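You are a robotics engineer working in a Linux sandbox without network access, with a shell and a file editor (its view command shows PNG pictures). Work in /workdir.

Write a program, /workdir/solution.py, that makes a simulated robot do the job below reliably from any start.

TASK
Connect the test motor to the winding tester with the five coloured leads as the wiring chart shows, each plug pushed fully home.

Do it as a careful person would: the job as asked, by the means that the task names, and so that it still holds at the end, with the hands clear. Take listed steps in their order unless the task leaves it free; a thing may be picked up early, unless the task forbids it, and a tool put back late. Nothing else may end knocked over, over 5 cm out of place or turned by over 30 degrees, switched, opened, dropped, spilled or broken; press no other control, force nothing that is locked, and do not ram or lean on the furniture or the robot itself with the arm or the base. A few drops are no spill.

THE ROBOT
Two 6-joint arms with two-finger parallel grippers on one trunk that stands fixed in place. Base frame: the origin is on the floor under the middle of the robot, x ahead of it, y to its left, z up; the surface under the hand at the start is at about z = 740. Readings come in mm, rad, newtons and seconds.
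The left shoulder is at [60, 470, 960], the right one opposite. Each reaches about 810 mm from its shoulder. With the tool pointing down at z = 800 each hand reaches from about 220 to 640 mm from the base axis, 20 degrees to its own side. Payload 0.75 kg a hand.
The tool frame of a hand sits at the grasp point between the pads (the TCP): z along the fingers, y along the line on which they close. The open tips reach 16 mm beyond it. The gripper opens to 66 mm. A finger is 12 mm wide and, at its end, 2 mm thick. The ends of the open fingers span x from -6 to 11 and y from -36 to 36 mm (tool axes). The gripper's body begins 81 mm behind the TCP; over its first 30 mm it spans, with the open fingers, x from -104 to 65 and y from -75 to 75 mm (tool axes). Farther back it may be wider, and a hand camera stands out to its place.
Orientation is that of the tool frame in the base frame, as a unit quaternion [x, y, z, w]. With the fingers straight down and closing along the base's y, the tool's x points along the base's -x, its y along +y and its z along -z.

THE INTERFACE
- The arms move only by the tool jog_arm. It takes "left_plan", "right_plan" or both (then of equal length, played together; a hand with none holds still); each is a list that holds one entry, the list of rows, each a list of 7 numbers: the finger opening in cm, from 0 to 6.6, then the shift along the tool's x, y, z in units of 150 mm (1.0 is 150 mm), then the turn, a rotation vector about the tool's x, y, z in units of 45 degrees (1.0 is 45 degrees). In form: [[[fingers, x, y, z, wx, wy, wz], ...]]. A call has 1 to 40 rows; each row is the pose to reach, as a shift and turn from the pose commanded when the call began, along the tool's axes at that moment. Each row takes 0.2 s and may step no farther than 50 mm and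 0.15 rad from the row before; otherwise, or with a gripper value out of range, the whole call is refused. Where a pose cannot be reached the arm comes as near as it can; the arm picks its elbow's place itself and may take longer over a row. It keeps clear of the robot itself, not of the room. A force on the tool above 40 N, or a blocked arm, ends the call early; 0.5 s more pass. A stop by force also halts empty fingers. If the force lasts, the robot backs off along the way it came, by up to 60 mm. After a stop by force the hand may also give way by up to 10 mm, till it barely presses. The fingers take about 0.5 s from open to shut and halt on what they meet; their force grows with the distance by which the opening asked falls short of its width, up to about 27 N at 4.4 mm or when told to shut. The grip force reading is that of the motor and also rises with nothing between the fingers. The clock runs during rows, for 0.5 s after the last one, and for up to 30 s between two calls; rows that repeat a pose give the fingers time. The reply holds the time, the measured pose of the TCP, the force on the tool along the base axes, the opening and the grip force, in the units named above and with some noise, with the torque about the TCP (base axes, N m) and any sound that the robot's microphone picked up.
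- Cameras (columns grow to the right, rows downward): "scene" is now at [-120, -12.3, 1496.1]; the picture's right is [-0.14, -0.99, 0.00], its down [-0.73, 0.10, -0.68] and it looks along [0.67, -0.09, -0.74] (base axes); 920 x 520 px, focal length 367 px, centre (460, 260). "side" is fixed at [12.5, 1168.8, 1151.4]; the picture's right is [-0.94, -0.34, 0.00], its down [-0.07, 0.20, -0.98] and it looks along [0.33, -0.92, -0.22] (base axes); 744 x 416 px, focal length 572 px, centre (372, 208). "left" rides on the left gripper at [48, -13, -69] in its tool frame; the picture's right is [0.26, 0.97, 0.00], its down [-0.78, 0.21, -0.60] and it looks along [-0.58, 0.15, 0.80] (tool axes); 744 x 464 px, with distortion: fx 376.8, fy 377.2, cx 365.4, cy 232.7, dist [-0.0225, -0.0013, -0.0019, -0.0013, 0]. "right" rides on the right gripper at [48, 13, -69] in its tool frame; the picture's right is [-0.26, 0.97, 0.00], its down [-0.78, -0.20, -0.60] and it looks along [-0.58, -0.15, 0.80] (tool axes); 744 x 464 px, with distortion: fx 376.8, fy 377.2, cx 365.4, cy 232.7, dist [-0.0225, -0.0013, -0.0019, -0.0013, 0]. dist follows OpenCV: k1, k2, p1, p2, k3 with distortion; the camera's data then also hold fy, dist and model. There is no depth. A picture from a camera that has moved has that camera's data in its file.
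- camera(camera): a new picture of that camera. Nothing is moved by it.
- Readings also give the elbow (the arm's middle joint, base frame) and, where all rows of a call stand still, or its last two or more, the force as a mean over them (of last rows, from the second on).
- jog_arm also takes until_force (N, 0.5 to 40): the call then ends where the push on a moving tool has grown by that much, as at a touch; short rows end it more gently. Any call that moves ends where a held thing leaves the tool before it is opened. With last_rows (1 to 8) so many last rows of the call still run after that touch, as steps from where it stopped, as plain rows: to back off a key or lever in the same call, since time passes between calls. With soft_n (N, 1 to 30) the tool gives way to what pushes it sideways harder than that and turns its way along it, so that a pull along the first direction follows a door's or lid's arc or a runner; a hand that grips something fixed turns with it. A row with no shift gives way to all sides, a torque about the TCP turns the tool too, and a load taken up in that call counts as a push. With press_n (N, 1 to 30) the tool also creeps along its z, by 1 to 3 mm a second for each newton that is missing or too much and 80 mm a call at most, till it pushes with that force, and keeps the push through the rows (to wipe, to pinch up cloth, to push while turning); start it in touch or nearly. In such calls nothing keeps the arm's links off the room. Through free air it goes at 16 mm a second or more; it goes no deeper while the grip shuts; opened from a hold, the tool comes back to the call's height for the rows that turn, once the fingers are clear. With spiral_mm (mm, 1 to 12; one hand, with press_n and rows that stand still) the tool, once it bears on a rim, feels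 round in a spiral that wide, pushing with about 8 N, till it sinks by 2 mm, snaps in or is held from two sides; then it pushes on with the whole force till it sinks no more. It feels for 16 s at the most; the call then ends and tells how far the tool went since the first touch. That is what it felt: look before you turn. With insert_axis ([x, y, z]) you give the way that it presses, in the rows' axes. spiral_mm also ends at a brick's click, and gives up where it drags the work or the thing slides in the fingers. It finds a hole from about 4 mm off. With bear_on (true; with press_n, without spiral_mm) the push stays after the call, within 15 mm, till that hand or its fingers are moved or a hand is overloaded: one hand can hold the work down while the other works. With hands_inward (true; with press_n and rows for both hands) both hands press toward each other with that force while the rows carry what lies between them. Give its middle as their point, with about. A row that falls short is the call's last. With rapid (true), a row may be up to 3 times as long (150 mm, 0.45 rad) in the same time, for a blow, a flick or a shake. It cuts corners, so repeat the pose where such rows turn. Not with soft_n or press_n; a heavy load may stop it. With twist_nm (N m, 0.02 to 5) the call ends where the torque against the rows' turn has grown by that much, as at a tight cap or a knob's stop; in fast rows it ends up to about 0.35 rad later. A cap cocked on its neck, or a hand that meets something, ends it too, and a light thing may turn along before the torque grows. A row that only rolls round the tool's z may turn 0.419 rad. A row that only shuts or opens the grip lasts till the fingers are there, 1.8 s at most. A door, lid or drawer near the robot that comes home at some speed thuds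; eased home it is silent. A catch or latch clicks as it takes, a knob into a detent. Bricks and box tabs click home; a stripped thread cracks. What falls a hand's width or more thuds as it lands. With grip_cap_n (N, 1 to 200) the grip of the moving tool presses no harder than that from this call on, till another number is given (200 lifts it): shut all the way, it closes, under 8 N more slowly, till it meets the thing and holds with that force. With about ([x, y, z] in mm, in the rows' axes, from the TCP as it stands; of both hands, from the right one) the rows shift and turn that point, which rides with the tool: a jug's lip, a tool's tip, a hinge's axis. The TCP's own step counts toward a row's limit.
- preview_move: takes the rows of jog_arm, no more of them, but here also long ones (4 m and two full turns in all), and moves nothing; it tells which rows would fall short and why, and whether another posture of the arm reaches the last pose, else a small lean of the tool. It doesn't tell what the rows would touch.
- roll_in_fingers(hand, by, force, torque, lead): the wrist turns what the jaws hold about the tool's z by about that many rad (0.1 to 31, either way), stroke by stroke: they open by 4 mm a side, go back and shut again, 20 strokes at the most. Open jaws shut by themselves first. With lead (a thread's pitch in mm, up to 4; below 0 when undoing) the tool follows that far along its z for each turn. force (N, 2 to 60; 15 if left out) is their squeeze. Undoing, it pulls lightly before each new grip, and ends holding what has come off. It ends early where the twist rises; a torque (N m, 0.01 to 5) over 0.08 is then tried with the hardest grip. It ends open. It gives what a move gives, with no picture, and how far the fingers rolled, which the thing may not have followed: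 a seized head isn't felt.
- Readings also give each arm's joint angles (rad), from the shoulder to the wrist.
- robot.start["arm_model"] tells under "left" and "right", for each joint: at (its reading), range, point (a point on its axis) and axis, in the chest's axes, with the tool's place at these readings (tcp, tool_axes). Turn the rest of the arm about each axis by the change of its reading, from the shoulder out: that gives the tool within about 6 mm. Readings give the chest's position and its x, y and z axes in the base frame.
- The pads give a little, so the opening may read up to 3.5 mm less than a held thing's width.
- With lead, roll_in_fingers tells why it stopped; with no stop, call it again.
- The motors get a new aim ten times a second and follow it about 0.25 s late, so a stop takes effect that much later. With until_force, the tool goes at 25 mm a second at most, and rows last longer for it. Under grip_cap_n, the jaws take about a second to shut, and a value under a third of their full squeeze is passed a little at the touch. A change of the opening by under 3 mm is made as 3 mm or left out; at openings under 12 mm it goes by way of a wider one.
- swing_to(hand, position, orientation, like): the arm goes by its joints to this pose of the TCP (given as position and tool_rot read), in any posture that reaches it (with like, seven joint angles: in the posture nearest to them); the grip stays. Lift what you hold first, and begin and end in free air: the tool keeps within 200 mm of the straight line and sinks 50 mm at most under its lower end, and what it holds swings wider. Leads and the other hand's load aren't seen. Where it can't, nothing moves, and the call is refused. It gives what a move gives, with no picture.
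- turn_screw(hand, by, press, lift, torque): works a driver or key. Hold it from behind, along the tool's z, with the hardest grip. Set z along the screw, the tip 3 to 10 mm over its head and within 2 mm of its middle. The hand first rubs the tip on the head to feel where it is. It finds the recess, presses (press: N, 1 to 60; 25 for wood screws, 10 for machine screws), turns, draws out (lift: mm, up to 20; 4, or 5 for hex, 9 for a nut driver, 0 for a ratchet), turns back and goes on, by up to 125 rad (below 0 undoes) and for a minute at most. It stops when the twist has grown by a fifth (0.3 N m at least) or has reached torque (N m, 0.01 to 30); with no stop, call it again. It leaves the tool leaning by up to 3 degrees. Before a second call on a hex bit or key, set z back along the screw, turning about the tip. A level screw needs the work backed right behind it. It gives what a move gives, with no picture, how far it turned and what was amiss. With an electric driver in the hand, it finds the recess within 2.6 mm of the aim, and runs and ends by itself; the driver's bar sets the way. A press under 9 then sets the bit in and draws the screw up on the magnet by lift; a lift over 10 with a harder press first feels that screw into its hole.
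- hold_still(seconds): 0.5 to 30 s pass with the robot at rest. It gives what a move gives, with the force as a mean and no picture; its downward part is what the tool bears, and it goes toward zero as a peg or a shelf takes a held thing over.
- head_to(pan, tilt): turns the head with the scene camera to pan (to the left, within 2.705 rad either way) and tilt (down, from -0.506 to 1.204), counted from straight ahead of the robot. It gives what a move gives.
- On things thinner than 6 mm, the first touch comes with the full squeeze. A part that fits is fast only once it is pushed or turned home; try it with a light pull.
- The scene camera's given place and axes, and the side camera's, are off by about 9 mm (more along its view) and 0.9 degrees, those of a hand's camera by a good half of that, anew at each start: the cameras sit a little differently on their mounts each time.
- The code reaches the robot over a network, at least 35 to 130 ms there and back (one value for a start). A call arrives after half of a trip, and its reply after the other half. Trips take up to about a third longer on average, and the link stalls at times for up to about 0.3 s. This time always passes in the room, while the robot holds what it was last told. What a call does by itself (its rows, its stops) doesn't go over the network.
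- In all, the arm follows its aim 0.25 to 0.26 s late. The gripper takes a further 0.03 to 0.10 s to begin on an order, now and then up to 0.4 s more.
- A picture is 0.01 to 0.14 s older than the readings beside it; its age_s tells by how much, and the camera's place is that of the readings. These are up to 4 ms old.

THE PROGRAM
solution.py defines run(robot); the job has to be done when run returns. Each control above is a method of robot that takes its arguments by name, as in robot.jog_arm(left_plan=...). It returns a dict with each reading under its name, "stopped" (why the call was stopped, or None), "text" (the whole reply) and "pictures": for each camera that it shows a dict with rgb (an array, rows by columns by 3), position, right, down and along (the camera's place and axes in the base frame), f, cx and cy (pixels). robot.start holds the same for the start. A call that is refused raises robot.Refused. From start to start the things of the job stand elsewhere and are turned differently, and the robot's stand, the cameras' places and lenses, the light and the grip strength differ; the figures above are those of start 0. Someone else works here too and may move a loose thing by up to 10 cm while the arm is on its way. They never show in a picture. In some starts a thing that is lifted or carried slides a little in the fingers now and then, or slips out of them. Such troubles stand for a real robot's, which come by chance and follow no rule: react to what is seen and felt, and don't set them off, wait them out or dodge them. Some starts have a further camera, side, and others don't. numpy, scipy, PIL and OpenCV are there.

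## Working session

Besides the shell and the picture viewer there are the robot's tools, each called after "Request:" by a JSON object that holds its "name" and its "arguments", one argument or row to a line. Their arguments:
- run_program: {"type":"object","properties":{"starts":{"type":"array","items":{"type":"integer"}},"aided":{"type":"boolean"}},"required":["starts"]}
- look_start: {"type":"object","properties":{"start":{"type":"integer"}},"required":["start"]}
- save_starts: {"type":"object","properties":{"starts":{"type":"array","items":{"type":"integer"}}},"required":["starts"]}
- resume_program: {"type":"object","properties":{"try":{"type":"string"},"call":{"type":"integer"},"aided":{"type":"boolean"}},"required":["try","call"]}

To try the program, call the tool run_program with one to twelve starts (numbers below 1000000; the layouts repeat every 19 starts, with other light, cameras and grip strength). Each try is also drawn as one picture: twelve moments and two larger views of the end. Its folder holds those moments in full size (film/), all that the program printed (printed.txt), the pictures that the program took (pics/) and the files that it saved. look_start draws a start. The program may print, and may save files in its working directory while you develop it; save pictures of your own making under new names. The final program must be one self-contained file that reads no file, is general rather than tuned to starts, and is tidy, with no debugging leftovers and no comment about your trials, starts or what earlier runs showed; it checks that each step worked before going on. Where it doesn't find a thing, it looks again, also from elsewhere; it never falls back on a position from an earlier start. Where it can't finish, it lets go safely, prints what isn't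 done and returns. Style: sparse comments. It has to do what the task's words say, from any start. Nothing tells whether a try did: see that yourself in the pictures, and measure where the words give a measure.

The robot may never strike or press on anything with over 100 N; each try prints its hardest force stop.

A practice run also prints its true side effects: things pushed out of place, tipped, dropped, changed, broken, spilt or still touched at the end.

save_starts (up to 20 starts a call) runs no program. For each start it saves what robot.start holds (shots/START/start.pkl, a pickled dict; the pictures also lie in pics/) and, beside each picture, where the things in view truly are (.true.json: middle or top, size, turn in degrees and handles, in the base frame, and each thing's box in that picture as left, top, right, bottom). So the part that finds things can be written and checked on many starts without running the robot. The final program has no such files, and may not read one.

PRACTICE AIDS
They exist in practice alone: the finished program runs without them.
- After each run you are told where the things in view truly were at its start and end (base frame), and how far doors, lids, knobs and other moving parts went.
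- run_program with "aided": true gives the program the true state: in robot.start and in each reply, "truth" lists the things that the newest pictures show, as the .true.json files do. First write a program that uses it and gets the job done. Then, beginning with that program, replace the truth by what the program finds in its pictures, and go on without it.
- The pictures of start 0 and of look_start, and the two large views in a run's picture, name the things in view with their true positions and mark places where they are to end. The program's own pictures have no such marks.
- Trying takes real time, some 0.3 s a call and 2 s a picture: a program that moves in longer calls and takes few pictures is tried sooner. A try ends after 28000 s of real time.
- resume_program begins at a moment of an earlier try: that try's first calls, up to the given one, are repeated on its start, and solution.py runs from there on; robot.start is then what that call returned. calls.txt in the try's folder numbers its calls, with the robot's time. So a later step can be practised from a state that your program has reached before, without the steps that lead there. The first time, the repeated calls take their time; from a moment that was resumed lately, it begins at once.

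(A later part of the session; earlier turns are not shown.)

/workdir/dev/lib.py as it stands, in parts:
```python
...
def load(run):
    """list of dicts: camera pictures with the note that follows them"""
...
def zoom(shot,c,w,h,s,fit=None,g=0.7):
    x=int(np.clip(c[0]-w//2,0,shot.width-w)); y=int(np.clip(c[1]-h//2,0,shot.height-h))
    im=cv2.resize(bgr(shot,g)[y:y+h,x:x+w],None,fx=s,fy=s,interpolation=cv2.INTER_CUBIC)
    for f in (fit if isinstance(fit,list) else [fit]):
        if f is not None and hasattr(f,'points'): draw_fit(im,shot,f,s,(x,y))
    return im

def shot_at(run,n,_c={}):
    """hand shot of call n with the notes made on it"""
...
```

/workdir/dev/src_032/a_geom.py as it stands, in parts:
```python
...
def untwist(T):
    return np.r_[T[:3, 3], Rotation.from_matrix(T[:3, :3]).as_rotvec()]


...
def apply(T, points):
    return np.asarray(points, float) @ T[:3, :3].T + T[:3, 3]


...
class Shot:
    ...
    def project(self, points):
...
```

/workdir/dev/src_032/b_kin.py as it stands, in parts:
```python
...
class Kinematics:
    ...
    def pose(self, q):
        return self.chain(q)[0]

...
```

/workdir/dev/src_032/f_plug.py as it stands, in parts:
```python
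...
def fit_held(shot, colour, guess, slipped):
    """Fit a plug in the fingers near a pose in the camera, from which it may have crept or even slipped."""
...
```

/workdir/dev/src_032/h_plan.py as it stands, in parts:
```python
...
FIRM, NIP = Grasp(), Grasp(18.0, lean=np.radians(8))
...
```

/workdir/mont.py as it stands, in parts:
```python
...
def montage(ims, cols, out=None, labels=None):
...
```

```bash
cd /workdir && awk '$1>=95 && $1<=145' runs/032_start55/notes.txt; echo ......; awk '$1>=620 && $1<=900' runs/032_start55/notes.txt | cut -c1-170
```

```text
96 l view 0.89/275 panel [525. 160. 779.] 9
96 l check black 0.49/72 out -0.19 tint 0.99
97 l job blue L3 set()
99 l sight blue score 0.99 plug [449. 395. 745.] 78 0.96/141
99 l size {None: 2}
100 l job blue L3 set()
102 l sight blue score 1.00 plug [452. 388. 749.] 75 0.88/129
102 l ground [22. 22.] False False
105 l sight blue score 1.00 plug [452. 389. 749.] 76 0.86/127
107 l sight blue score 1.00 plug [455. 386. 748.] 75 0.84/125
109 l down [-0.  -0.9  6. ] F [-3.  1.  2.]
110 l down [ 0.3 -0.7  1.5] F [-3.  1.  2.]
111 l down [ 0.4 -0.9  1.1] F [-2.  2.  5.]
112 l down [ 0.5 -0.9  1.1] F [ 1.  2. 10.]
116 l feel blue 0.60/58 [ 0.6 -0.2 -4.7] [ 8.  3. -0.] gap 14.5
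116 l trouble the blue plug has slid in the fingers
118 l down [-0.4  0.6  5.3] F [-2.  2.  1.]
119 l down [-0.7 -0.2  2.1] F [-2.  1.  1.]
120 l down [-0.7 -0.8 -0.2] F [-3.  2.  5.]
125 l job blue L3 set()
127 l sight blue score 1.00 plug [456. 385. 745.] 75 0.96/141
127 l size {None: 2}
128 l job blue L3 set()
130 l sight blue score 1.00 plug [452. 387. 749.] 75 0.88/129
130 l ground [22. 22.] False False
133 l sight blue score 1.00 plug [453. 388. 749.] 75 0.87/129
135 l sight blue score 1.00 plug [456. 386. 747.] 74 0.82/121
137 l down [-1.  -0.7  5.5] F [-2.  2.  1.]
138 l down [-0.7  0.1  0.5] F [ 0. -0.  3.]
141 l feel blue 0.64/52 [ 1.8 -0.1 -3.9] [10. -0.  1.] gap 14.5
141 l trouble the blue plug has slid in the fingers
143 l down [-0.3  0.2  4.3] F [-3.  1.  1.]
144 l down [ 0.2 -0.2  1.2] F [-2.  2.  1.]
145 l down [-0.  -0.3 -0.6] F [-2.  2.  3.]
......
621 l sight blue score 1.00 plug [456. 386. 746.] 75 0.83/122
623 l sight blue score 1.00 plug [447. 307. 745.] 76 0.84/123
623 l size {'red': 2}
624 l job blue L3 set()
626 l sight blue score 1.00 plug [444. 308. 749.] 76 0.82/121
626 l ground [22. 22.] False False
626 l shift plug [444. 308. 748.] 76 place [449. 301. 748.] 30 grasp [-15.   0.  10.] 0
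629 l sight blue score 0.99 plug [444. 308. 748.] 76 0.90/133
631 l sight blue score 0.99 plug [441. 303. 748.] 76 0.79/117
633 l down [-1.3 -2.6  7.1] F [-2.  2.  1.]
634 l down [ 0.1 -1.   1.5] F [ 1. -0.  1.]
635 l down [-0.1  0.5 -1. ] F [ 0. -1.  1.]
638 l feel blue 0.79/74 [-4.3 -0.1  9.4] [ -2. -38.   0.] gap 14.5
640 l down [-1.2  2.6  3.4] F [-1.  1.  1.]
641 l down [ 0.1 -0.3  1.1] F [-2.  2.  2.]
642 l down [ 0.4 -0.8 -0.1] F [ 2. -0.  1.]
647 l sight blue score 0.93 plug [449. 300. 746.] 31 0.85/112
647 l crept [ 8.8 -0.6  2.1] yaw 0.17
648 l down [ 0.3 -0.7  1.5] F [-2.  1.  1.]
649 l down [ 0.9 -0.6  0.2] F [-1. -2.  2.]
652 l feel blue 0.79/86 [9.7 0.4 0.1] [-1.  0.  1.] gap 14.6
652 l trouble the blue plug has slid in the fingers
654 l down [ 0.7 -0.6  5.5] F [-3.  2.  0.]
655 l down [ 0.6 -0.   1.9] F [-2.  1.  1.]
656 l down [-0.  -1.7  0.5] F [ 1. -0.  1.]
661 l job blue L3 set()
663 l sight blue score 1.00 plug [466. 308. 749.] 32 0.90/133
663 l size {'red': 2}
664 l job blue L3 set()
666 l sight blue score 1.00 plug [460. 317. 748.] 44 0.86/126
666 l ground [22. 22.] False False
666 l shift plug [460. 316. 749.] 44 place [435. 328. 749.] 40 grasp [-17.   3.  12.] 2
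669 l sight blue score 1.00 plug [460. 316. 749.] 44 0.76/93
671 l sight blue score 0.99 plug [455. 311. 745.] 45 0.74/90
673 l down [-0.1  1.   5.5] F [-2.  1.  0.]
674 l down [-0.2  0.3  1.8] F [-2.  2.  2.]
675 l down [-0.1 -0.1  1. ] F [-6.  3.  7.]
676 l down [-0.  -0.3  0.9] F [-7.  2.  8.]
679 l feel blue 0.72/57 [-0.  -0.   4.5] [ 24. -25.   6.] gap 12.9
681 l down [-1.2  2.8  6.5] F [-2.  2.  1.]
682 l down [-1.2  1.6  1. ] F [-2.  1.  1.]
683 l down [-0.   0.4 -0.1] F [-5.  2.  6.]
688 l sight blue score 0.83 plug [435. 328. 744.] 41 0.43/55
688 l crept [ 8.6 -1.8 -1. ] yaw 0.28
689 l down [-3.3  0.3  5.2] F [-14.   3.  19.]
693 l feel blue 0.65/53 [ 3.8 -0.3 -4.5] [19.  2.  0.] gap 15.6
693 l trouble the blue plug has slid in the fingers
695 l down [-0.4  0.   3.6] F [-2.  3.  1.]
696 l down [-0.7 -0.7  0.8] F [-2.  1.  3.]
701 l job blue L3 set()
703 l sight blue score 0.99 plug [446. 334. 745.] 41 0.84/123
703 l size {'red': 2}
704 l job blue L3 set()
706 l sight blue score 1.00 plug [441. 339. 750.] 56 0.84/124
706 l ground [22. 22.] False False
709 l sight blue score 1.00 plug [441. 339. 749.] 56 0.76/111
711 l sight blue score 1.00 plug [444. 337. 747.] 55 0.80/119
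713 l down [ 0.3 -0.4  5.2] F [-2.  1.  2.]
714 l down [ 0.8 -1.3  2.3] F [0. 0. 1.]
715 l down [ 0.6 -0.8  0.7] F [ 1. -0.  4.]
718 l feel blue 0.67/64 [ 0.5 -0.2 -4.6] [ 7. -1.  1.] gap 14.5
718 l trouble the blue plug has slid in the fingers
720 l down [-0.2 -0.3  5.3] F [-2.  1.  1.]
721 l down [-0.  -0.2  2.1] F [-3.  1.  2.]
722 l down [-0.4  0.4 -0.4] F [-3.  1.  2.]
727 l job blue L3 set()
729 l sight blue score 1.00 plug [443. 336. 745.] 57 0.83/122
729 l size {'red': 2}
730 l job blue L3 set()
732 l sight blue score 1.00 plug [439. 339. 749.] 57 0.82/120
732 l ground [22. 22.] False False
735 l sight blue score 1.00 plug [439. 339. 749.] 57 0.75/111
737 l sight blue score 1.00 plug [443. 337. 747.] 57 0.79/116
739 l down [-0.2  0.3  5.1] F [-2.  2.  2.]
740 l down [-0.6 -0.8  2.4] F [-2.  1.  1.]
741 l down [-0.2 -0.3  0.3] F [-3.  2.  4.]
744 l feel blue 0.65/54 [ 0.8 -0.4 -3.1] [ 8. -3. -1.] gap 14.5
744 l trouble the blue plug has slid in the fingers
746 l down [-0.7  0.3  5.9] F [-1.  2.  2.]
747 l down [-0.7 -0.7  1.9] F [-2. -0.  0.]
748 l down [-0.6 -1.3  0.9] F [-1.  2.  2.]
749 l down [-0.1 -0.9  0. ] F [-3.  1.  4.]
754 l job blue L3 set()
756 l sight blue score 1.00 plug [443. 335. 747.] 56 0.80/118
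756 l size {None: 2}
757 l job blue L3 set()
759 l sight blue score 1.00 plug [439. 338. 749.] 57 0.82/121
759 l ground [22. 22.] False False
762 l sight blue score 1.00 plug [439. 338. 750.] 57 0.78/115
764 l sight blue score 1.00 plug [443. 336. 747.] 57 0.80/117
766 l down [-0.  -0.5  5.6] F [-2.  1.  2.]
767 l down [-0.9 -1.3  2.1] F [-2.  1.  1.]
768 l down [-0.6 -1.2  1.2] F [-4.  0.  5.]
769 l down [-0.5 -1.3  1. ] F [-3. -1. 10.]
773 l feel blue 0.65/64 [ 0.8 -0.3 -4.6] [ 8. -2.  1.] gap 14.5
773 l trouble the blue plug has slid in the fingers
775 l down [-0.2 -1.   5.1] F [-1.  2.  1.]
776 l down [ 0.3 -0.1  0.4] F [ 1. -1.  1.]
781 l job blue L3 set()
783 l sight blue score 1.00 plug [443. 335. 746.] 57 0.83/122
783 l size {'red': 2}
784 l job blue L3 set()
786 l sight blue score 1.00 plug [439. 339. 749.] 59 0.82/121
786 l ground [22. 22.] False False
789 l sight blue score 1.00 plug [439. 338. 750.] 59 0.75/110
791 l sight blue score 1.00 plug [442. 337. 748.] 58 0.75/111
793 l down [0.3 1.9 5.1] F [-2.  2.  1.]
794 l down [0.  0.4 1.9] F [-2.  2.  2.]
795 l down [0.2 0.2 0.5] F [-4.  3.  4.]
798 l feel blue 0.73/61 [ 0.6  0.3 -3. ] [11. -2.  1.] gap 14.5
798 l trouble the blue plug has slid in the fingers
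800 l down [-0.2  2.   5.4] F [-2.  2.  2.]
801 l down [-0.7 -0.5  1.9] F [-2.  2.  1.]
802 l down [-0.  -1.7  0.2] F [-2.  2.  2.]
807 l job blue L3 set()
809 l sight blue score 1.00 plug [443. 335. 747.] 59 0.80/117
809 l size {'red': 2}
810 l job blue L3 set()
812 l sight blue score 1.00 plug [440. 337. 748.] 59 0.83/122
812 l ground [22. 22.] False False
815 l sight blue score 1.00 plug [440. 337. 749.] 59 0.76/111
817 l sight blue score 1.00 plug [443. 336. 749.] 59 0.81/120
819 l down [-0.7  0.9  6.2] F [-3.  2.  2.]
820 l down [0.1 0.  2. ] F [-2.  0.  1.]
821 l down [ 0.7 -0.6  1. ] F [-2.  4.  4.]
822 l down [ 0.6 -0.8  1. ] F [-4.  2.  6.]
825 l feel blue 0.72/69 [ 0.2 -0.2 -4.2] [ 7. -1.  1.] gap 14.5
825 l trouble the blue plug has slid in the fingers
827 l down [-0.3  2.6  5.2] F [-2.  2.  2.]
828 l down [ 0.3 -0.4  1.8] F [-2.  1.  1.]
829 l down [ 0.7 -1.2 -0.4] F [-2.  2.  4.]
834 l job blue L3 set()
836 l sight blue score 1.00 plug [444. 334. 746.] 60 0.83/122
836 l size {'red': 2}
837 l job blue L3 set()
839 l sight blue score 1.00 plug [441. 337. 750.] 59 0.83/122
839 l ground [22. 22.] False False
842 l sight blue score 1.00 plug [441. 336. 749.] 59 0.78/115
844 l sight blue score 1.00 plug [444. 335. 747.] 59 0.82/121
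846 l down [-0.3 -0.7  5.9] F [-3.  1.  2.]
847 l down [ 0.  -0.   0.9] F [-2.  1.  2.]
848 l down [ 0.1 -0.1  0.9] F [-3.  4.  3.]
849 l down [ 0.2 -0.4  0.9] F [-6.  3.  7.]
852 l feel blue 0.76/62 [ 0.6  0.3 -2.4] [11. -2.  0.] gap 14.3
855 l hoist 0
857 l view 0.88/291 panel [523. 160. 780.] 9
857 l feel blue 0.65/53 [ 0.6  0.1 -3.2] [12. -1. -0.] gap 14.3
859 l feel blue 0.60/49 [ 0.6  0.1 -3.3] [11. -0. -0.] gap 14.3
859 l aim 0.96/171 [-19.9   4.7  42.6] L3
861 l feel blue 0.62/50 [ 0.5  0.  -3.2] [12.  0. -1.] gap 14.3
861 l aim 0.97/129 [-10.9   1.3  -1. ] L3
861 l bias [0. 0. 0.]
863 l feel blue 0.63/52 [ 0.5  0.1 -3.2] [13.  0. -0.] gap 14.3
863 l aim 0.94/131 [-6.4  0.3 -1.1] L3
865 l feel blue 0.61/50 [ 0.4  0.1 -3.3] [13.  1. -1.] gap 14.3
865 l aim 0.90/128 [-4.2 -1.6 -0.3] L3
867 l feel blue 0.68/56 [ 0.4  0.1 -3.4] [13.  1. -1.] gap 14.3
867 l aim 0.91/136 [-1.6 -1.2 -0.5] L3
869 l feel blue 0.62/51 [ 0.4  0.1 -3.4] [13.  1. -1.] gap 14.3
869 l aim 0.93/127 [-9.7 -0.9  0.2] L3
871 l feel blue 0.61/50 [ 0.4  0.  -3.3] [12.  1. -1.] gap 14.3
871 l aim 0.92/128 [-7.1  1.8 -0.6] L3
873 l feel blue 0.63/52 [ 0.4  0.1 -3.2] [12.  1. -1.] gap 14.3
873 l aim 0.94/130 [-6.3  2.2 -1.2] L3
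875 l feel blue 0.67/55 [ 0.5  0.1 -3.2] [13.  1. -1.] gap 14.3
875 l aim 0.94/137 [-3.1 -0.4 -0.3] L3
876 l press force 0.00 lag 11.38 F [-3.  2.  1.]
877 l feel blue 0.72/59 [ 0.5  0.1 -3.3] [13.  1. -1.] gap 14.3
877 l aim 0.92/142 [-1.4 -0.7  0.5] L3
878 l press force 0.00 lag 12.46 F [-3.  2. -0.]
879 l feel blue 0.72/59 [ 0.4  0.1 -3.3] [13.  1. -1.] gap 14.3
879 l aim 0.91/146 [-0.  -0.2 -0.2] L3
880 l press force 0.00 lag 13.11 F [-4.  3.  0.]
881 l feel blue 0.68/56 [ 0.4  0.1 -3.4] [13.  1. -1.] gap 14.3
881 l aim 0.93/148 [ 0.2 -1.1 -1.3] L3
882 l press force 1.50 lag 15.91 F [-4.  3.  1.]
883 l feel blue 0.66/54 [ 0.4  0.  -3.4] [13.  2. -1.] gap 14.3
883 l aim 0.91/145 [ 0.8 -0.9 -2.1] L3
884 l press force 3.00 lag 17.76 F [-2.  0.  3.]
885 l feel blue 0.74/61 [ 0.5 -0.1 -3.5] [13.  1. -1.] gap 14.3
885 l aim 0.89/146 [ 4.9 -0.3 -3.1] L3
886 l press force 3.00 lag 17.43 F [-3. -0.  4.]
887 l feel blue 0.68/50 [ 0.4 -0.7 -3.7] [25.  1. -1.] gap 12.9
887 l aim 0.92/162 [11.3 -0.6 -2.6] L3
888 l press force 5.00 lag 23.87 F [-7.  2.  5.]
889 l feel blue 0.64/47 [ 0.4 -0.7 -3.8] [25.  1. -0.] gap 12.8
889 l aim 0.94/171 [13.4 -0.7 -1.9] L3
890 l press force 7.00 lag 29.82 F [-12.   2.   6.]
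891 l feel blue 0.70/52 [ 0.3 -0.9 -3.9] [26.  1. -1.] gap 12.8
891 l aim 0.88/161 [14.4 -0.9 -2.8] L3
892    !! snap None
892 l press force 9.00 lag 32.87 F [-10.  -0.   3.]
893 l feel blue 0.57/42 [ 1.5 -0.9 -4. ] [26.  1. -0.] gap 12.8
893 l aim 0.87/136 [19.5 -0.7 -2. ] L3
898 l view 0.86/283 panel [527. 161. 780.] 9
898 l check blue 0.65/79 out 0.05 tint 1.00
899 l job black T set()
```

```bash
cd /workdir/dev && cat show.py; cat c3.py; cat ../src/e_hand.py ../src/f_plug.py; python show.py 032_start55 3 0.66 107 116 141 857 893 652
```

```text
"""python dev/show.py RUN cols scale n n n ..."""
from lib import *
run,cols,scale=sys.argv[1],int(sys.argv[2]),float(sys.argv[3]); ims=[]; lab=[]
for n in sys.argv[4:]:
    r=run
    if ':' in n: r,n=n.split(':'); run=r
    L=pickle.load(open(f'/workdir/runs/{r}/log.pkl','rb'))[1]; n=min((e[1] for e in L if e[0]=='camera'),key=lambda k:abs(k-int(n))); lab.append(str(n))
    sh,N=shot_at(r,int(n)); ims.append(cv2.resize(overlay(sh,N),None,fx=scale,fy=scale,interpolation=cv2.INTER_AREA if scale<1 else cv2.INTER_CUBIC))
montage(ims,cols,'/workdir/view/a.png',lab)
from lib import *
R={'firm':[],'up':[],'lift':[],'regrip':[]}
for run in runs_of(*sys.argv[1:]):
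    st,L=pickle.load(open(f'/workdir/runs/{run}/log.pkl','rb'))
    notes=[e for e in L if e[0]=='note']; kind=None; last=None
    for e in notes:
        t,v=e[2],e[3]
        if t=='ground': kind='firm'; room=v['room']
        elif t=='shift': kind='lift' if min(room)<13 else 'up'
        elif t=='down': last=v
        elif t=='feel' and kind:
            H=v['mount']@v['fit']['pose']; c=apply(H,[-16,0,0]); ax=H[:3,0]
            n=unit(np.cross(ax,[0,1,0])); n*=np.sign(n[2])
            d=max((np.array([x,0,16])-c)@n for x in(-4.8,5))
            R[kind].append((d,last['miss'][2]))
            if kind=='lift': print(run,e[1],v['colour'],room,'depth %.1f miss %.1f share %.2f gap %.1f'%(d,last['miss'][2],v['fit']['share'],v['gap']))
            kind='regrip' if kind in('up','lift') else None
for k,v in R.items():
    v=np.array(v); print(k,len(v),np.percentile(v[:,0],[2,10,25,50,75,90,98]).round(1),'depth+miss',np.percentile(v.sum(1),[2,10,25,50,75,90,98]).round(1))
# One finger in tool axes, y counted from half the opening: the edges of its end, and hulls of its blade and shoulder.
FINGER_EDGES = [[(5, 1.8, 16), (10, 12.3, -8)], [(-4.8, 0, 16), (5, 0, 16)], [(-13, 2.1, -8), (-4.8, 0, 16)]]
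FINGER_HULLS = [
    [(5, 0, 16), (5, 1.8, 16), (-4.8, 0, 16), (-4.8, 1.8, 16), (15.2, 5.8, -37), (15.8, 24.5, -37), (-30, 7, -56), (-30, 30, -56)],
    [(x, y, z) for x, z in ((15, -37), (21, -41), (26, -47), (27.5, -55), (24, -66), (0, -66)) for y in (6.5, 26)],
]


class Eye:
    """A hand's camera, placed on the hand by where it sees the fingertips."""

    def __init__(self, arm):
        self.arm = arm
        self.mount, self.share = None, 0.0

    def look(self):
        return self.adopt(self.arm.robot.camera(camera=self.arm.side)["pictures"][self.arm.side])

    def adopt(self, picture):
        shot = Shot(picture)
        if self.share < 0.97 and self.arm.gap > 24:
            self.calibrate(shot)
        shot.pose = self.arm.pose @ self.mount
        self.mask_fingers(shot)
        return shot

    def finger_points(self, points):
        points = np.asarray(points, float) + [0, self.arm.gap / 2, 0]
        return points, points * [1, -1, 1]

    def calibrate(self, shot):
        near, far = self.finger_points(FINGER_EDGES)
        points, tangents = outline(np.vstack([near, far[:, ::-1]]), 1.5)

        def model(eye):
            return points, tangents, np.ones((len(points), 3)), np.ones(len(points))

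        given = inv(shot.pose) @ self.arm.pose
        start = nudge(shot, model, given, lattice((22, 21), (16, 15), (22, 21)), 9)
        start = nudge(shot, model, start, lattice((5, 15), (3, 9), (6, 17)), 3)
        fit = Fit(shot, model, given, [8, 8, 8, 0.008, 0.008, 0.008], (6, 4, 3), start=start)
        if fit.share >= self.share:
            self.mount, self.share = inv(fit.pose), fit.share

    def mask_fingers(self, shot):
        for hull in FINGER_HULLS:
            for points in self.finger_points(hull):
                seen = apply(inv(self.mount), points)
                uv = seen[:, :2] / np.maximum(seen[:, 2:], 3) * shot.focal + shot.centre
                cv2.fillConvexPoly(shot.fingers, cv2.convexHull(np.round(uv).astype(np.int32)), 255)
        shot.fingers = cv2.dilate(shot.fingers, np.ones((7, 7), np.uint8))
# A plug's frame lies in the front face of its six-sided body, x along the pin.
PIN, BODY, RELIEF, RADIUS = 18.0, 36.0, 11.0, 8.0
TABLE, LYING = 740.0, 746.9
# Each colour against the bench's green: log red/green and log blue/green.
TINTS = {"red": (1.3, 0.1), "yellow": (0.45, -1.1), "blue": (-0.2, 0.8), "green": (-0.6, -0.4), "black": None}
STEPS = {"red": (-0.8, 0.45, 0.35), "yellow": (-0.5, -0.2, 0.8), "blue": (0.45, 0.45, -0.75),
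         "green": (0.7, -0.6, 0.4), "black": (-0.1, 0.95, 0.15)}


def middle(plug):
    return apply(plug, [-BODY / 2, 0, 0])


def colour_maps(shot):
    """How much each pixel looks like each lead's colour, or like anything else but the bench, from 0 to 1."""
    if not hasattr(shot, "maps"):
        logs = np.log(shot.image + 5)
        tint = logs[..., ::2] - logs[..., 1:2]
        bench = (tint[..., 0] < -0.07) & (tint[..., 0] > -0.45) & (np.abs(tint[..., 1] + 0.12) < 0.2) & (shot.fingers == 0)
        bench &= logs[..., 1] > np.log(60)
        tint -= np.median(tint[bench], axis=0) if bench.sum() > 2000 else np.array([-0.2, -0.12], np.float32)
        level = np.median(logs[..., 1][bench]) if bench.sum() > 2000 else np.log(125)
        small = cv2.resize(np.where(shot.fingers, np.float32(level), logs[..., 1]), None, fx=0.125, fy=0.125, interpolation=cv2.INTER_AREA)
        around = np.minimum(cv2.morphologyEx(small, cv2.MORPH_CLOSE, np.ones((17, 17))), level + 0.2)
        shade = cv2.resize(around, (shot.width, shot.height)) - logs[..., 1]
        shot.maps = {"other": np.clip((np.linalg.norm(cv2.blur(tint, (3, 3)), axis=2) - 0.14) / 0.06, 0, 1)}
        for name, way in TINTS.items():
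            if way is None:
                grey = np.clip(1.6 - np.linalg.norm(tint - [0.2, 0.14], axis=2) / 0.15, 0, 1)
                value = np.clip((shade - 0.35) / 0.3, 0, 1) * grey
            else:
                along, across = np.moveaxis(tint @ (np.array([way, (way[1], -way[0])]).T / np.dot(way, way)), 2, 0)
                value = np.clip((along - 1.2 * np.abs(across) - 0.2) / 0.25, 0, 1)
            shot.maps[name] = (value * (shot.fingers == 0)).astype(np.float32)
    return shot.maps


def patch(us, vs):
    return np.array([(u, v, 0.0) for u in us for v in vs])


SHAPE = [(patch(np.linspace(-33, -3, 7), (-5.5, -2, 2, 5.5)), 0.8), (patch((-39, -42, -45), (0,)), 0.1),
         (patch((-49, -53), (0,)), 0.1), (patch(np.linspace(-33, -3, 7), (-11, 11)), -0.6),
         (patch((3, 6), (-6, -3, 3, 6)), -0.3), (patch((-41, -46), (-8, 8)), -0.3)]


def spot_plug(shot, colour, near, reach, hidden, swing=180):
    """The best match to a plug on the bench within reach (mm) and swing (degrees) of a pose: score and pose."""
    seen, centre, size = colour_maps(shot)[colour] * (hidden == 0), middle(near)[:2], reach + 36
    grid = np.mgrid[-size:size:1.5, -size:size:1.5].transpose(1, 2, 0) + centre
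    uv = shot.see(np.dstack([grid, np.full(grid.shape[:2], LYING)]))
    ground = lookup(seen, uv) * shot.inside(uv, 0)
    nearest = 258 if colour == "black" else 195  # the gap in front of the bench looks black, too
    thick = cv2.blur(ground, (7, 7)) * (np.abs(grid - centre).max(2) < reach) * (grid[..., 0] > nearest)
    places = np.argwhere((thick > 0.6) & (thick >= cv2.dilate(thick, np.ones((3, 3))) - 0.15))
    if len(places) == 0:
        return 0.0, None
    places = places[np.argsort(-cv2.blur(ground, (13, 13))[tuple(places.T)], kind="stable")]
    places = places[::1 + len(places) // 1500]
    points = np.vstack([p for p, _ in SHAPE]) + [BODY / 2, 0, 0]
    weights = np.concatenate([np.full(len(p), w / len(p)) for p, w in SHAPE])
    best = 0.0, None
    for yaw in heading(near) + np.radians(np.arange(-swing, swing + 1, 6)):
        score = lookup(ground, (places[:, None] + apply(turn([0, 0, yaw]), points)[:, :2] / 1.5)[..., ::-1]) @ weights
        if score.max() > best[0]:
            best = float(score.max()), yawed([*grid[tuple(places[score.argmax()])], LYING - 2], yaw) @ frame([BODY / 2, 0, 0])
    return best


def plug_edges(colour):
    """The edge model of a plug of that colour."""
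    angles = np.radians(np.arange(0, 360, 60))
    corners = RADIUS * np.c_[np.zeros(6), np.cos(angles), np.sin(angles)]
    faces = unit(corners + np.roll(corners, -1, 0))
    x = np.array([1.0, 0, 0])

    def model(eye):
        facing = faces @ eye > RADIUS * 0.87
        side = unit(np.cross(x, eye))
        parts = []

        def add(a, b, outward, want, weight, clear=0.0):
            points, tangents = outline([(a, b)], 1.3)
            tangents *= np.sign(np.cross(tangents, points - eye) @ outward)[:, None]
            keep = np.abs(points @ side) >= clear
            parts.append(np.c_[points, tangents, np.tile([*want, weight], (len(points), 1))][keep])

        for k in range(6):
            a, b = corners[k], corners[(k + 1) % 6]
            if facing[k] != facing[k - 1]:
                add(a - 1.5 * x, a - (BODY - 1.5) * x, a, STEPS[colour], 1.0)
            elif facing[k] and abs(a @ side) < 6:
                add(a - 1.5 * x, a - (BODY - 1.5) * x, side, (0, 0, 0), 0.7)
            for end, way, clear in ((0.0, 1, 2.8), (-BODY, -1, 5.5)):
                if facing[k] != (way * (eye[0] - end) > 0):
                    add(0.9 * a + 0.1 * b + end * x, 0.1 * a + 0.9 * b + end * x, way * x, STEPS[colour], 2.0, clear)
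        for s in (side, -side):
            add(1.8 * s + 2 * x, 1.8 * s + (PIN - 4) * x, s, (0, 0, 0), 0.1)
            add(4.1 * s - (BODY + 3) * x, 3.1 * s - (BODY + RELIEF - 1) * x, s, STEPS[colour], 0.4)
        add((PIN + 0.4) * x - 0.7 * side, (PIN + 0.4) * x + 0.7 * side, x, (0, 0, 0), 4.0)
        rows = np.vstack(parts)
        return rows[:, :3], rows[:, 3:6], rows[:, 6:9], rows[:, 9]

    return model


def fit_lying(shot, colour, pose):
    """Refine the pose of a plug that was spotted on the bench."""
    model, guess = plug_edges(colour), inv(shot.pose) @ pose
    start = nudge(shot, model, guess, lattice((12, 21), (5, 13), (6, 5), None, None, (0.12, 7)), 2, shot.fingers)
    return Fit(shot, model, guess, [5, 5, 4, 0.08, 0.08, 0.1], (4, 3, 2.5), shot.fingers, start)


def on_bench(shot, pose):
    """A plug's pose in the camera as a level one, slid along the line of sight to a height that it can have."""
    plug = level(shot.pose @ pose)
    centre = middle(plug)
    ray = centre - shot.pose[:3, 3]
    return frame(ray / ray[2] * (np.clip(centre[2], LYING - 9, LYING + 5) - centre[2])) @ plug


def tinted(shot, colour, pose):
    """How far the body of a plug at this pose in the camera shows its colour."""
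    uv = shot.project(apply(pose, SHAPE[0][0] * [1, 0.8, 1]))
    seen = shot.inside(uv) & (lookup(shot.fingers, uv) == 0)
    return float(lookup(colour_maps(shot)[colour], uv)[seen].sum() / max(seen.sum(), 8))


def fit_held(shot, colour, guess, slipped):
    """Fit a plug in the fingers near a pose in the camera, from which it may have crept or even slipped."""
    model, start = plug_edges(colour), guess
    if slipped:
        start = nudge(shot, model, start, lattice((12, 17), (1.5, 3), (4.5, 3), (0.52, 3), (0.24, 5), (0.05, 3)), 3, shot.fingers)
    start = nudge(shot, model, start, lattice((2, 9), (1, 5), None, None, None, (0.03, 3)), 2, shot.fingers)
    spread, reaches = ([6, 1.5, 3, 0.15, 0.09, 0.04], (7, 4, 3, 2.5)) if slipped else ([2, 1.5, 0.5, 0.15, 0.02, 0.04], (3, 2.5, 2.5))
    fits = [Fit(shot, model, guess @ turn([roll, 0, 0]), spread, reaches, shot.fingers, start @ turn([roll, 0, 0]))
            for roll in (0, -0.35, 0.35)]
    return max(fits, key=lambda fit: fit.share + 0.05 * (fit is fits[0]))
```

View /workdir/view/a.png

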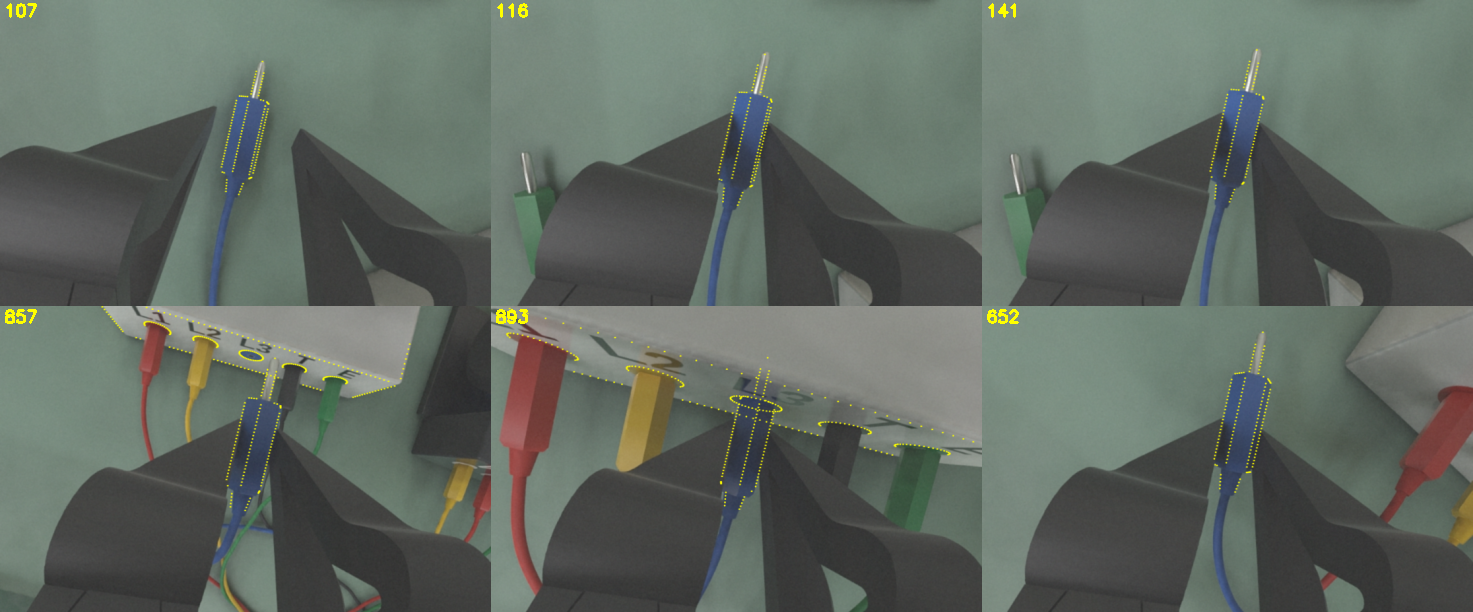

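```bash
cd /workdir/dev && cat z1.py; cat ../src/d_edges.py; cat lib.py | head -80; python z1.py 032_start55:116 141 718 773 652 240
```

```text
from lib import *
ims=[];lab=[]
for a in sys.argv[1:]:
    if ':' in a: run,a=a.split(':')
    n=int(a); sh,N=shot_at(run,n); A=N['aim']; Pn=Panel(TESTER if A['side']=='left' else MOTOR)
    S=A['panel']@Pn.socket(A['name']); P=A['pose']@A['held']; c=sh.see(S[:3,3]); s=5; w,h=76,90
    x=int(c[0]-w/2); y=int(max(0,c[1]-25)); im=cv2.resize(bgr(sh,.6)[y:y+h,x:x+w],None,fx=s,fy=s,interpolation=cv2.INTER_CUBIC)
    def dots(p,col):
        for q in sh.see(p): cv2.circle(im,tuple(np.round(((q-(x,y)+.5)*s-.5)*16).astype(int)),16,col,-1,cv2.LINE_AA,4)
    dots(apply(S,ring(2.5,16)),(0,0,255)); dots(apply(S,ring(Pn.kind['disc'],30)),(0,0,255)); dots(apply(P,[(k,0,0) for k in range(0,19,2)]),(0,255,0))
    ims.append(im); lab.append('%d %s'%(n,np.round(A['tip'],1)))
montage(ims,4,'/workdir/view/a.png',lab)
def outline(corners, spacing):
    """Points and tangents along straight edges, given as pairs of ends."""
    points, tangents = [], []
    for a, b in np.asarray(corners, float):
        count = max(1, int(round(np.linalg.norm(b - a) / spacing)))
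        points.append(a + np.outer((np.arange(count) + 0.5) / count, b - a))
        tangents.append(np.tile(unit(b - a), (count, 1)))
    return np.vstack(points), np.vstack(tangents)


def find_edges(shot, uv, normal, reach, want):
    """Offset (px) and strength of the best edge along each normal.

    want is the expected step in log colour along the normal; a zero row accepts any step."""
    steps = np.arange(-reach - 1.5, reach + 1.6, 0.5)
    along = normal[:, None, None, ::-1] * [1, -1] * np.array([-1.5, 0, 1.5])[:, None]
    profile = lookup(shot.image, uv[:, None, None] + steps[:, None, None] * normal[:, None, None] + along).mean(2)
    slope = profile[:, 4:] - profile[:, :-4]
    slope /= np.percentile(profile, 50, axis=1, keepdims=True) * 0.5 + np.percentile(profile, 90, axis=1, keepdims=True) * 0.5 + 8
    signed = np.einsum("nsc,nc->ns", slope, unit(want))
    strength = np.where(want.any(1)[:, None], signed, np.linalg.norm(slope, axis=2))
    left, middle, right = strength[:, :-2], strength[:, 1:-1], strength[:, 2:]
    steps = steps[3:-3]
    merit = np.where((middle >= left) & (middle > right), middle, 0) * np.exp(-0.5 * (steps / reach) ** 2)
    pick = np.arange(len(uv)), merit.argmax(1)
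    bend = np.maximum(2 * middle - left - right, 1e-6)[pick]
    offset = steps[pick[1]] + np.clip(0.25 * (right - left)[pick] / bend, -0.25, 0.25)
    return offset, np.where(merit[pick] > 0, middle[pick], 0)


def edge_normals(shot, pose, points, tangents):
    uv = shot.project(apply(pose, points))
    return uv, unit(shot.project(apply(pose, points + 0.1 * tangents)) - uv)[:, ::-1] * [1, -1]


def lattice(*axes):
    """All combinations of the given shifts and turns; each axis is (half width, count) or None."""
    lines = [np.linspace(-a[0], a[0], a[1]) if a else [0.0] for a in axes + (None,) * (6 - len(axes))]
    return np.stack(np.meshgrid(*lines), -1).reshape(-1, 6)


def match(shot, model, pose, offsets, across, hidden=None):
    """The pose, of those at these offsets, where the model's outline lies best on the picture, and its score."""
    points, tangents, want, weight = model(inv(pose)[:3, 3])
    pick = np.flatnonzero(want.any(1))
    pick = pick[::1 + len(pick) // 130]
    points, want, weight = points[pick], unit(want[pick]), weight[pick] / weight[pick].sum()
    normal = edge_normals(shot, pose, points, tangents[pick])[1] * across
    scores = []
    for part in np.array_split(offsets, 1 + len(offsets) // 1000):
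        uv = shot.project(apply(pose, points + part[:, None, :3] + np.cross(part[:, None, 3:], points)))
        outer, inner = lookup(shot.image, uv + normal), lookup(shot.image, uv - normal)
        step = np.clip((((outer - inner) / (0.5 * (outer + inner) + 8)) * want).sum(2), -0.2, 0.5)
        shown = shot.inside(uv) & (lookup(shot.fingers if hidden is None else hidden, uv) == 0)
        scores.append(np.where(shown, step, 0.1) @ weight)
    scores = np.concatenate(scores)
    return pose @ twist(offsets[scores.argmax()]), float(scores.max())


def nudge(*args):
    return match(*args)[0]


class Fit:
    """A model's pose in a camera, drawn to the edges in a picture from a guess with known spread.

    model(eye) gives the points, tangents, expected colour steps and weights of the edges seen from eye."""

    def __init__(self, shot, model, guess, spread, reaches, hidden=None, start=None):
        spread = np.asarray(spread, float)
        trust = np.linalg.inv(spread if spread.ndim == 2 else np.diag(spread ** 2))
        self.pose = guess if start is None else start
        self.spread, self.share, self.count = np.linalg.inv(trust), 0.0, 0
        for reach in reaches:
            points, tangents, want, weight = model(inv(self.pose)[:3, 3])
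            uv, normal = edge_normals(shot, self.pose, points, tangents)
            keep = shot.inside(uv, reach + 3)
            if hidden is not None:
                keep &= lookup(hidden, uv) == 0
            if keep.sum() < 8:
                return
            points, want, weight, uv, normal = points[keep], want[keep], weight[keep], uv[keep], normal[keep]
            offset, strength = find_edges(shot, uv, normal, reach, want)
            target = uv + offset[:, None] * normal
            weight = weight * np.clip((strength - 0.03) / 0.2, 0, 1)
            for width in np.geomspace(0.6 * reach, max(0.6, 0.2 * reach), 4):
                seen = apply(self.pose, points)
                miss = ((target - shot.project(seen)) * normal).sum(1)
                pull = normal * shot.focal / seen[:, 2:]
                pull = np.c_[pull, -(pull * seen[:, :2]).sum(1) / seen[:, 2]] @ self.pose[:3, :3]
                J = np.c_[pull, np.cross(points, pull)]
                w = weight / (1 + (miss / width) ** 2) ** 2 / (1.5 * width) ** 2
                self.spread = np.linalg.inv(J.T @ (w[:, None] * J) + trust)
                self.pose = self.pose @ twist(self.spread @ (J.T @ (w * miss) - trust @ untwist(inv(guess) @ self.pose)))
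            self.points, self.target, self.miss = points, target, miss
            self.good = (np.abs(miss) < 1.2) & (strength > 0.08)
            self.share, self.count = float(self.good.mean()), int(self.good.sum())
import sys,glob
sys.path.insert(0,'/workdir/dev')
from tools import *
from am import ARM_MODEL
def note(*a,**k): pass
for f in sorted(glob.glob('/workdir/src/[a-z]_*.py')): exec(open(f).read())
def rz(a): return Rot.from_rotvec([0,0,a]).as_matrix()
def ry(a): return Rot.from_rotvec([0,a,0]).as_matrix()
def rx(a): return Rot.from_rotvec([a,0,0]).as_matrix()
def flip(h,p,r=0):
    h,p,r=np.radians([h,p,r]); return rz(h)@rx(r)@ry(-p)@np.diag([1.,-1,-1])
KIN={s:Kinematics(ARM_MODEL[s],frame([0,0,960])) for s in('left','right')}
def start(n): return pickle.load(open(f'/workdir/shots/{n}/start.pkl','rb'))
def truths(n):
    out={}
    for f in glob.glob(f'/workdir/shots/{n}/pics/*.true.json'):
        d=json.load(open(f)); d=d if isinstance(d,list) else d.get('things',d)
        for t in d:
            c=t.get('centre'); 
            if c is not None: out[(t['name'],tuple(np.round(c,-1)))]=t
    return list(out.values())
def load(run):
    """list of dicts: camera pictures with the note that follows them"""
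    st,L=pickle.load(open(f'/workdir/runs/{run}/log.pkl','rb'))
    files=[f for f in sorted(glob.glob(f'/workdir/runs/{run}/pics/*.png'),key=lambda f:int(f.split('/')[-1].split('_')[0])) if not f.split('/')[-1].startswith('000_')]
    out=[]; last=st
    for k,e in enumerate(L):
        if e[0]=='camera':
            cam=e[2]['camera']; d=dict(e[4][cam]); f=files[len(out)]; assert f.endswith(cam+'.png'),(f,cam)
            d.update(file=f,cam=cam,truth=e[3].get('truth'),reading=last,n=e[1])
            if k+1<len(L) and L[k+1][0]=='note': d.update(tag=L[k+1][2],**L[k+1][3])
            out.append(d)
        elif e[0]!='note': last=e[3]
    return st,L,out
def rgb(d): return cv2.imread(d['file'])[...,::-1]
def shot_of(d): return Shot(dict(d,rgb=rgb(d)))
class FakeArm:
    def __init__(s,side): s.side=side; s.sign=1 if side=='left' else -1
def hand_shots(run):
    st,L,P=load(run); eyes={s:Eye(FakeArm(s)) for s in('left','right')}
    for p in P:
        if p['cam'] in eyes:
            e=eyes[p['cam']]; r=p['reading']; c=p['cam']
            e.arm.pose=p.get('pose',frame(r[c+'_position'],Rot.from_quat(r[c+'_tool_rot']).as_matrix())); e.arm.gap=r[c+'_finger_gap']
            yield p,e,e.adopt(dict(p,rgb=rgb(p)))
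def runs_of(*pre): return sorted([f.split('/')[-1] for q in pre for f in glob.glob(f'/workdir/runs/{q}_start*')],key=lambda s:int(s.split('start')[1]))
def bgr(shot,g=0.7): return np.ascontiguousarray((255*(np.clip(shot.image[...,::-1],0,255)/255)**g).astype(np.uint8))
def draw_fit(im,shot,fit,s=1,o=(0,0)):
    uv=shot.project(apply(fit.pose,fit.points))
    for p,g in zip(uv,fit.good):
        cv2.circle(im,tuple(np.round(((p-o+.5)*s-.5)*16).astype(int)),14,(0,255,255) if g else (0,0,255),-1,cv2.LINE_AA,4)
    return im
def zoom(shot,c,w,h,s,fit=None,g=0.7):
    x=int(np.clip(c[0]-w//2,0,shot.width-w)); y=int(np.clip(c[1]-h//2,0,shot.height-h))
    im=cv2.resize(bgr(shot,g)[y:y+h,x:x+w],None,fx=s,fy=s,interpolation=cv2.INTER_CUBIC)
    for f in (fit if isinstance(fit,list) else [fit]):
        if f is not None and hasattr(f,'points'): draw_fit(im,shot,f,s,(x,y))
    return im

def shot_at(run,n,_c={}):
    """hand shot of call n with the notes made on it"""
    if run not in _c: _c[run]=pickle.load(open(f'/workdir/runs/{run}/log.pkl','rb'))
    st,L=_c[run]
    cams=[e for e in L if e[0]=='camera']; k=[e[1] for e in cams].index(n); cam=cams[k][2]['camera']
    files=[f for f in sorted(glob.glob(f'/workdir/runs/{run}/pics/*.png'),key=lambda f:int(f.split('/')[-1].split('_')[0])) if not f.split('/')[-1].startswith('000_')]
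    files=files[-len(cams):]
    d=dict(cams[k][4][cam],rgb=cv2.imread(files[k])[...,::-1]); N={e[2]:e[3] for e in L if e[0]=='note' and e[1]==n}; N['truth']=cams[k][3].get('truth')
    if cam=='scene' or len(N)<2: return Shot(d),N
    s=[v for t,v in N.items() if t!='truth'][0]; e=Eye(FakeArm(cam)); e.arm.pose,e.arm.gap,e.mount,e.share=s['pose'],s['gap'],s['mount'],1
    return e.adopt(d),N
def overlay(sh,N,kind=None):
    im=bgr(sh,.8)
    for tag,v in N.items():
        if tag!='truth' and v.get('fit'):
            Pn=Panel(TESTER if v['side']=='left' else MOTOR); Pn.plugged=v['home']; m=plug_edges(v['colour']) if tag in('sight','feel','check') else Pn.edges
            P=m(inv(v['fit']['pose'])[:3,3])[0]
            for p in sh.project(apply(v['fit']['pose'],P)): cv2.circle(im,tuple(np.round(p*16).astype(int)),10,(0,255,255),-1,cv2.LINE_AA,4)
    return imTraceback (most recent call last):
  File "/workdir/dev/z1.py", line 5, in <module>
    n=int(a); sh,N=shot_at(run,n); A=N['aim']; Pn=Panel(TESTER if A['side']=='left' else MOTOR)
                                     ~^^^^^^^
KeyError: 'aim'
```

View /workdir/view/a.png

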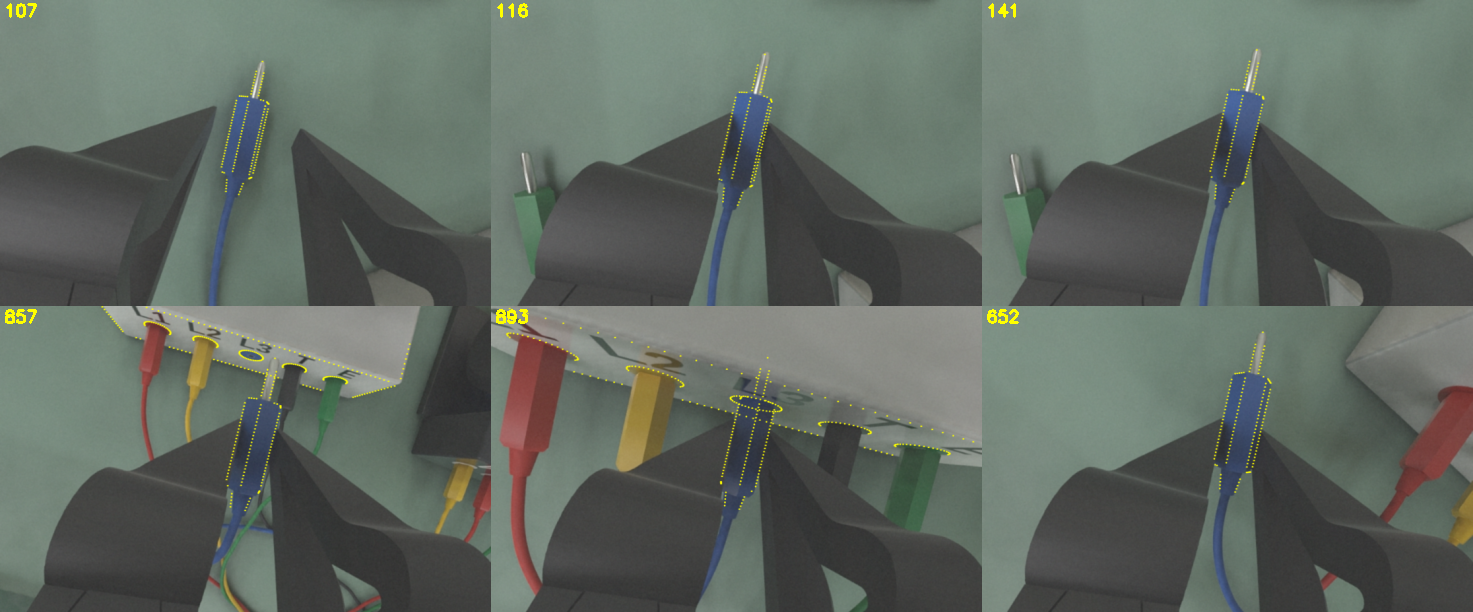

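```bash
cd /workdir/dev && cat > z3.py <<'E'
from lib import *
ims=[];lab=[]
for a in sys.argv[1:]:
    if ':' in a: run,a=a.split(':')
    L=pickle.load(open(f'/workdir/runs/{run}/log.pkl','rb'))[1]
    n=min((e[1] for e in L if e[0]=='note' and e[2]=='feel'),key=lambda k:abs(k-int(a)))
    sh,N=shot_at(run,n); v=N['feel']; f=fit_held(sh,v['colour'],v['guess'],True)
    c=sh.project(apply(f.pose,[-12,0,0])); im=zoom(sh,c,120,250,3,f,0.55)
    H=untwist(FIRM.pose@v['mount']@f.pose)
    ims.append(im); lab.append('%d %s r%.0f'%(n,H[:3].round(1),np.degrees(H[3])))
montage(ims,4,'/workdir/view/a.png',lab)
E
python z3.py 032_start55:116 718 852 652
```

```text
(no output)
```

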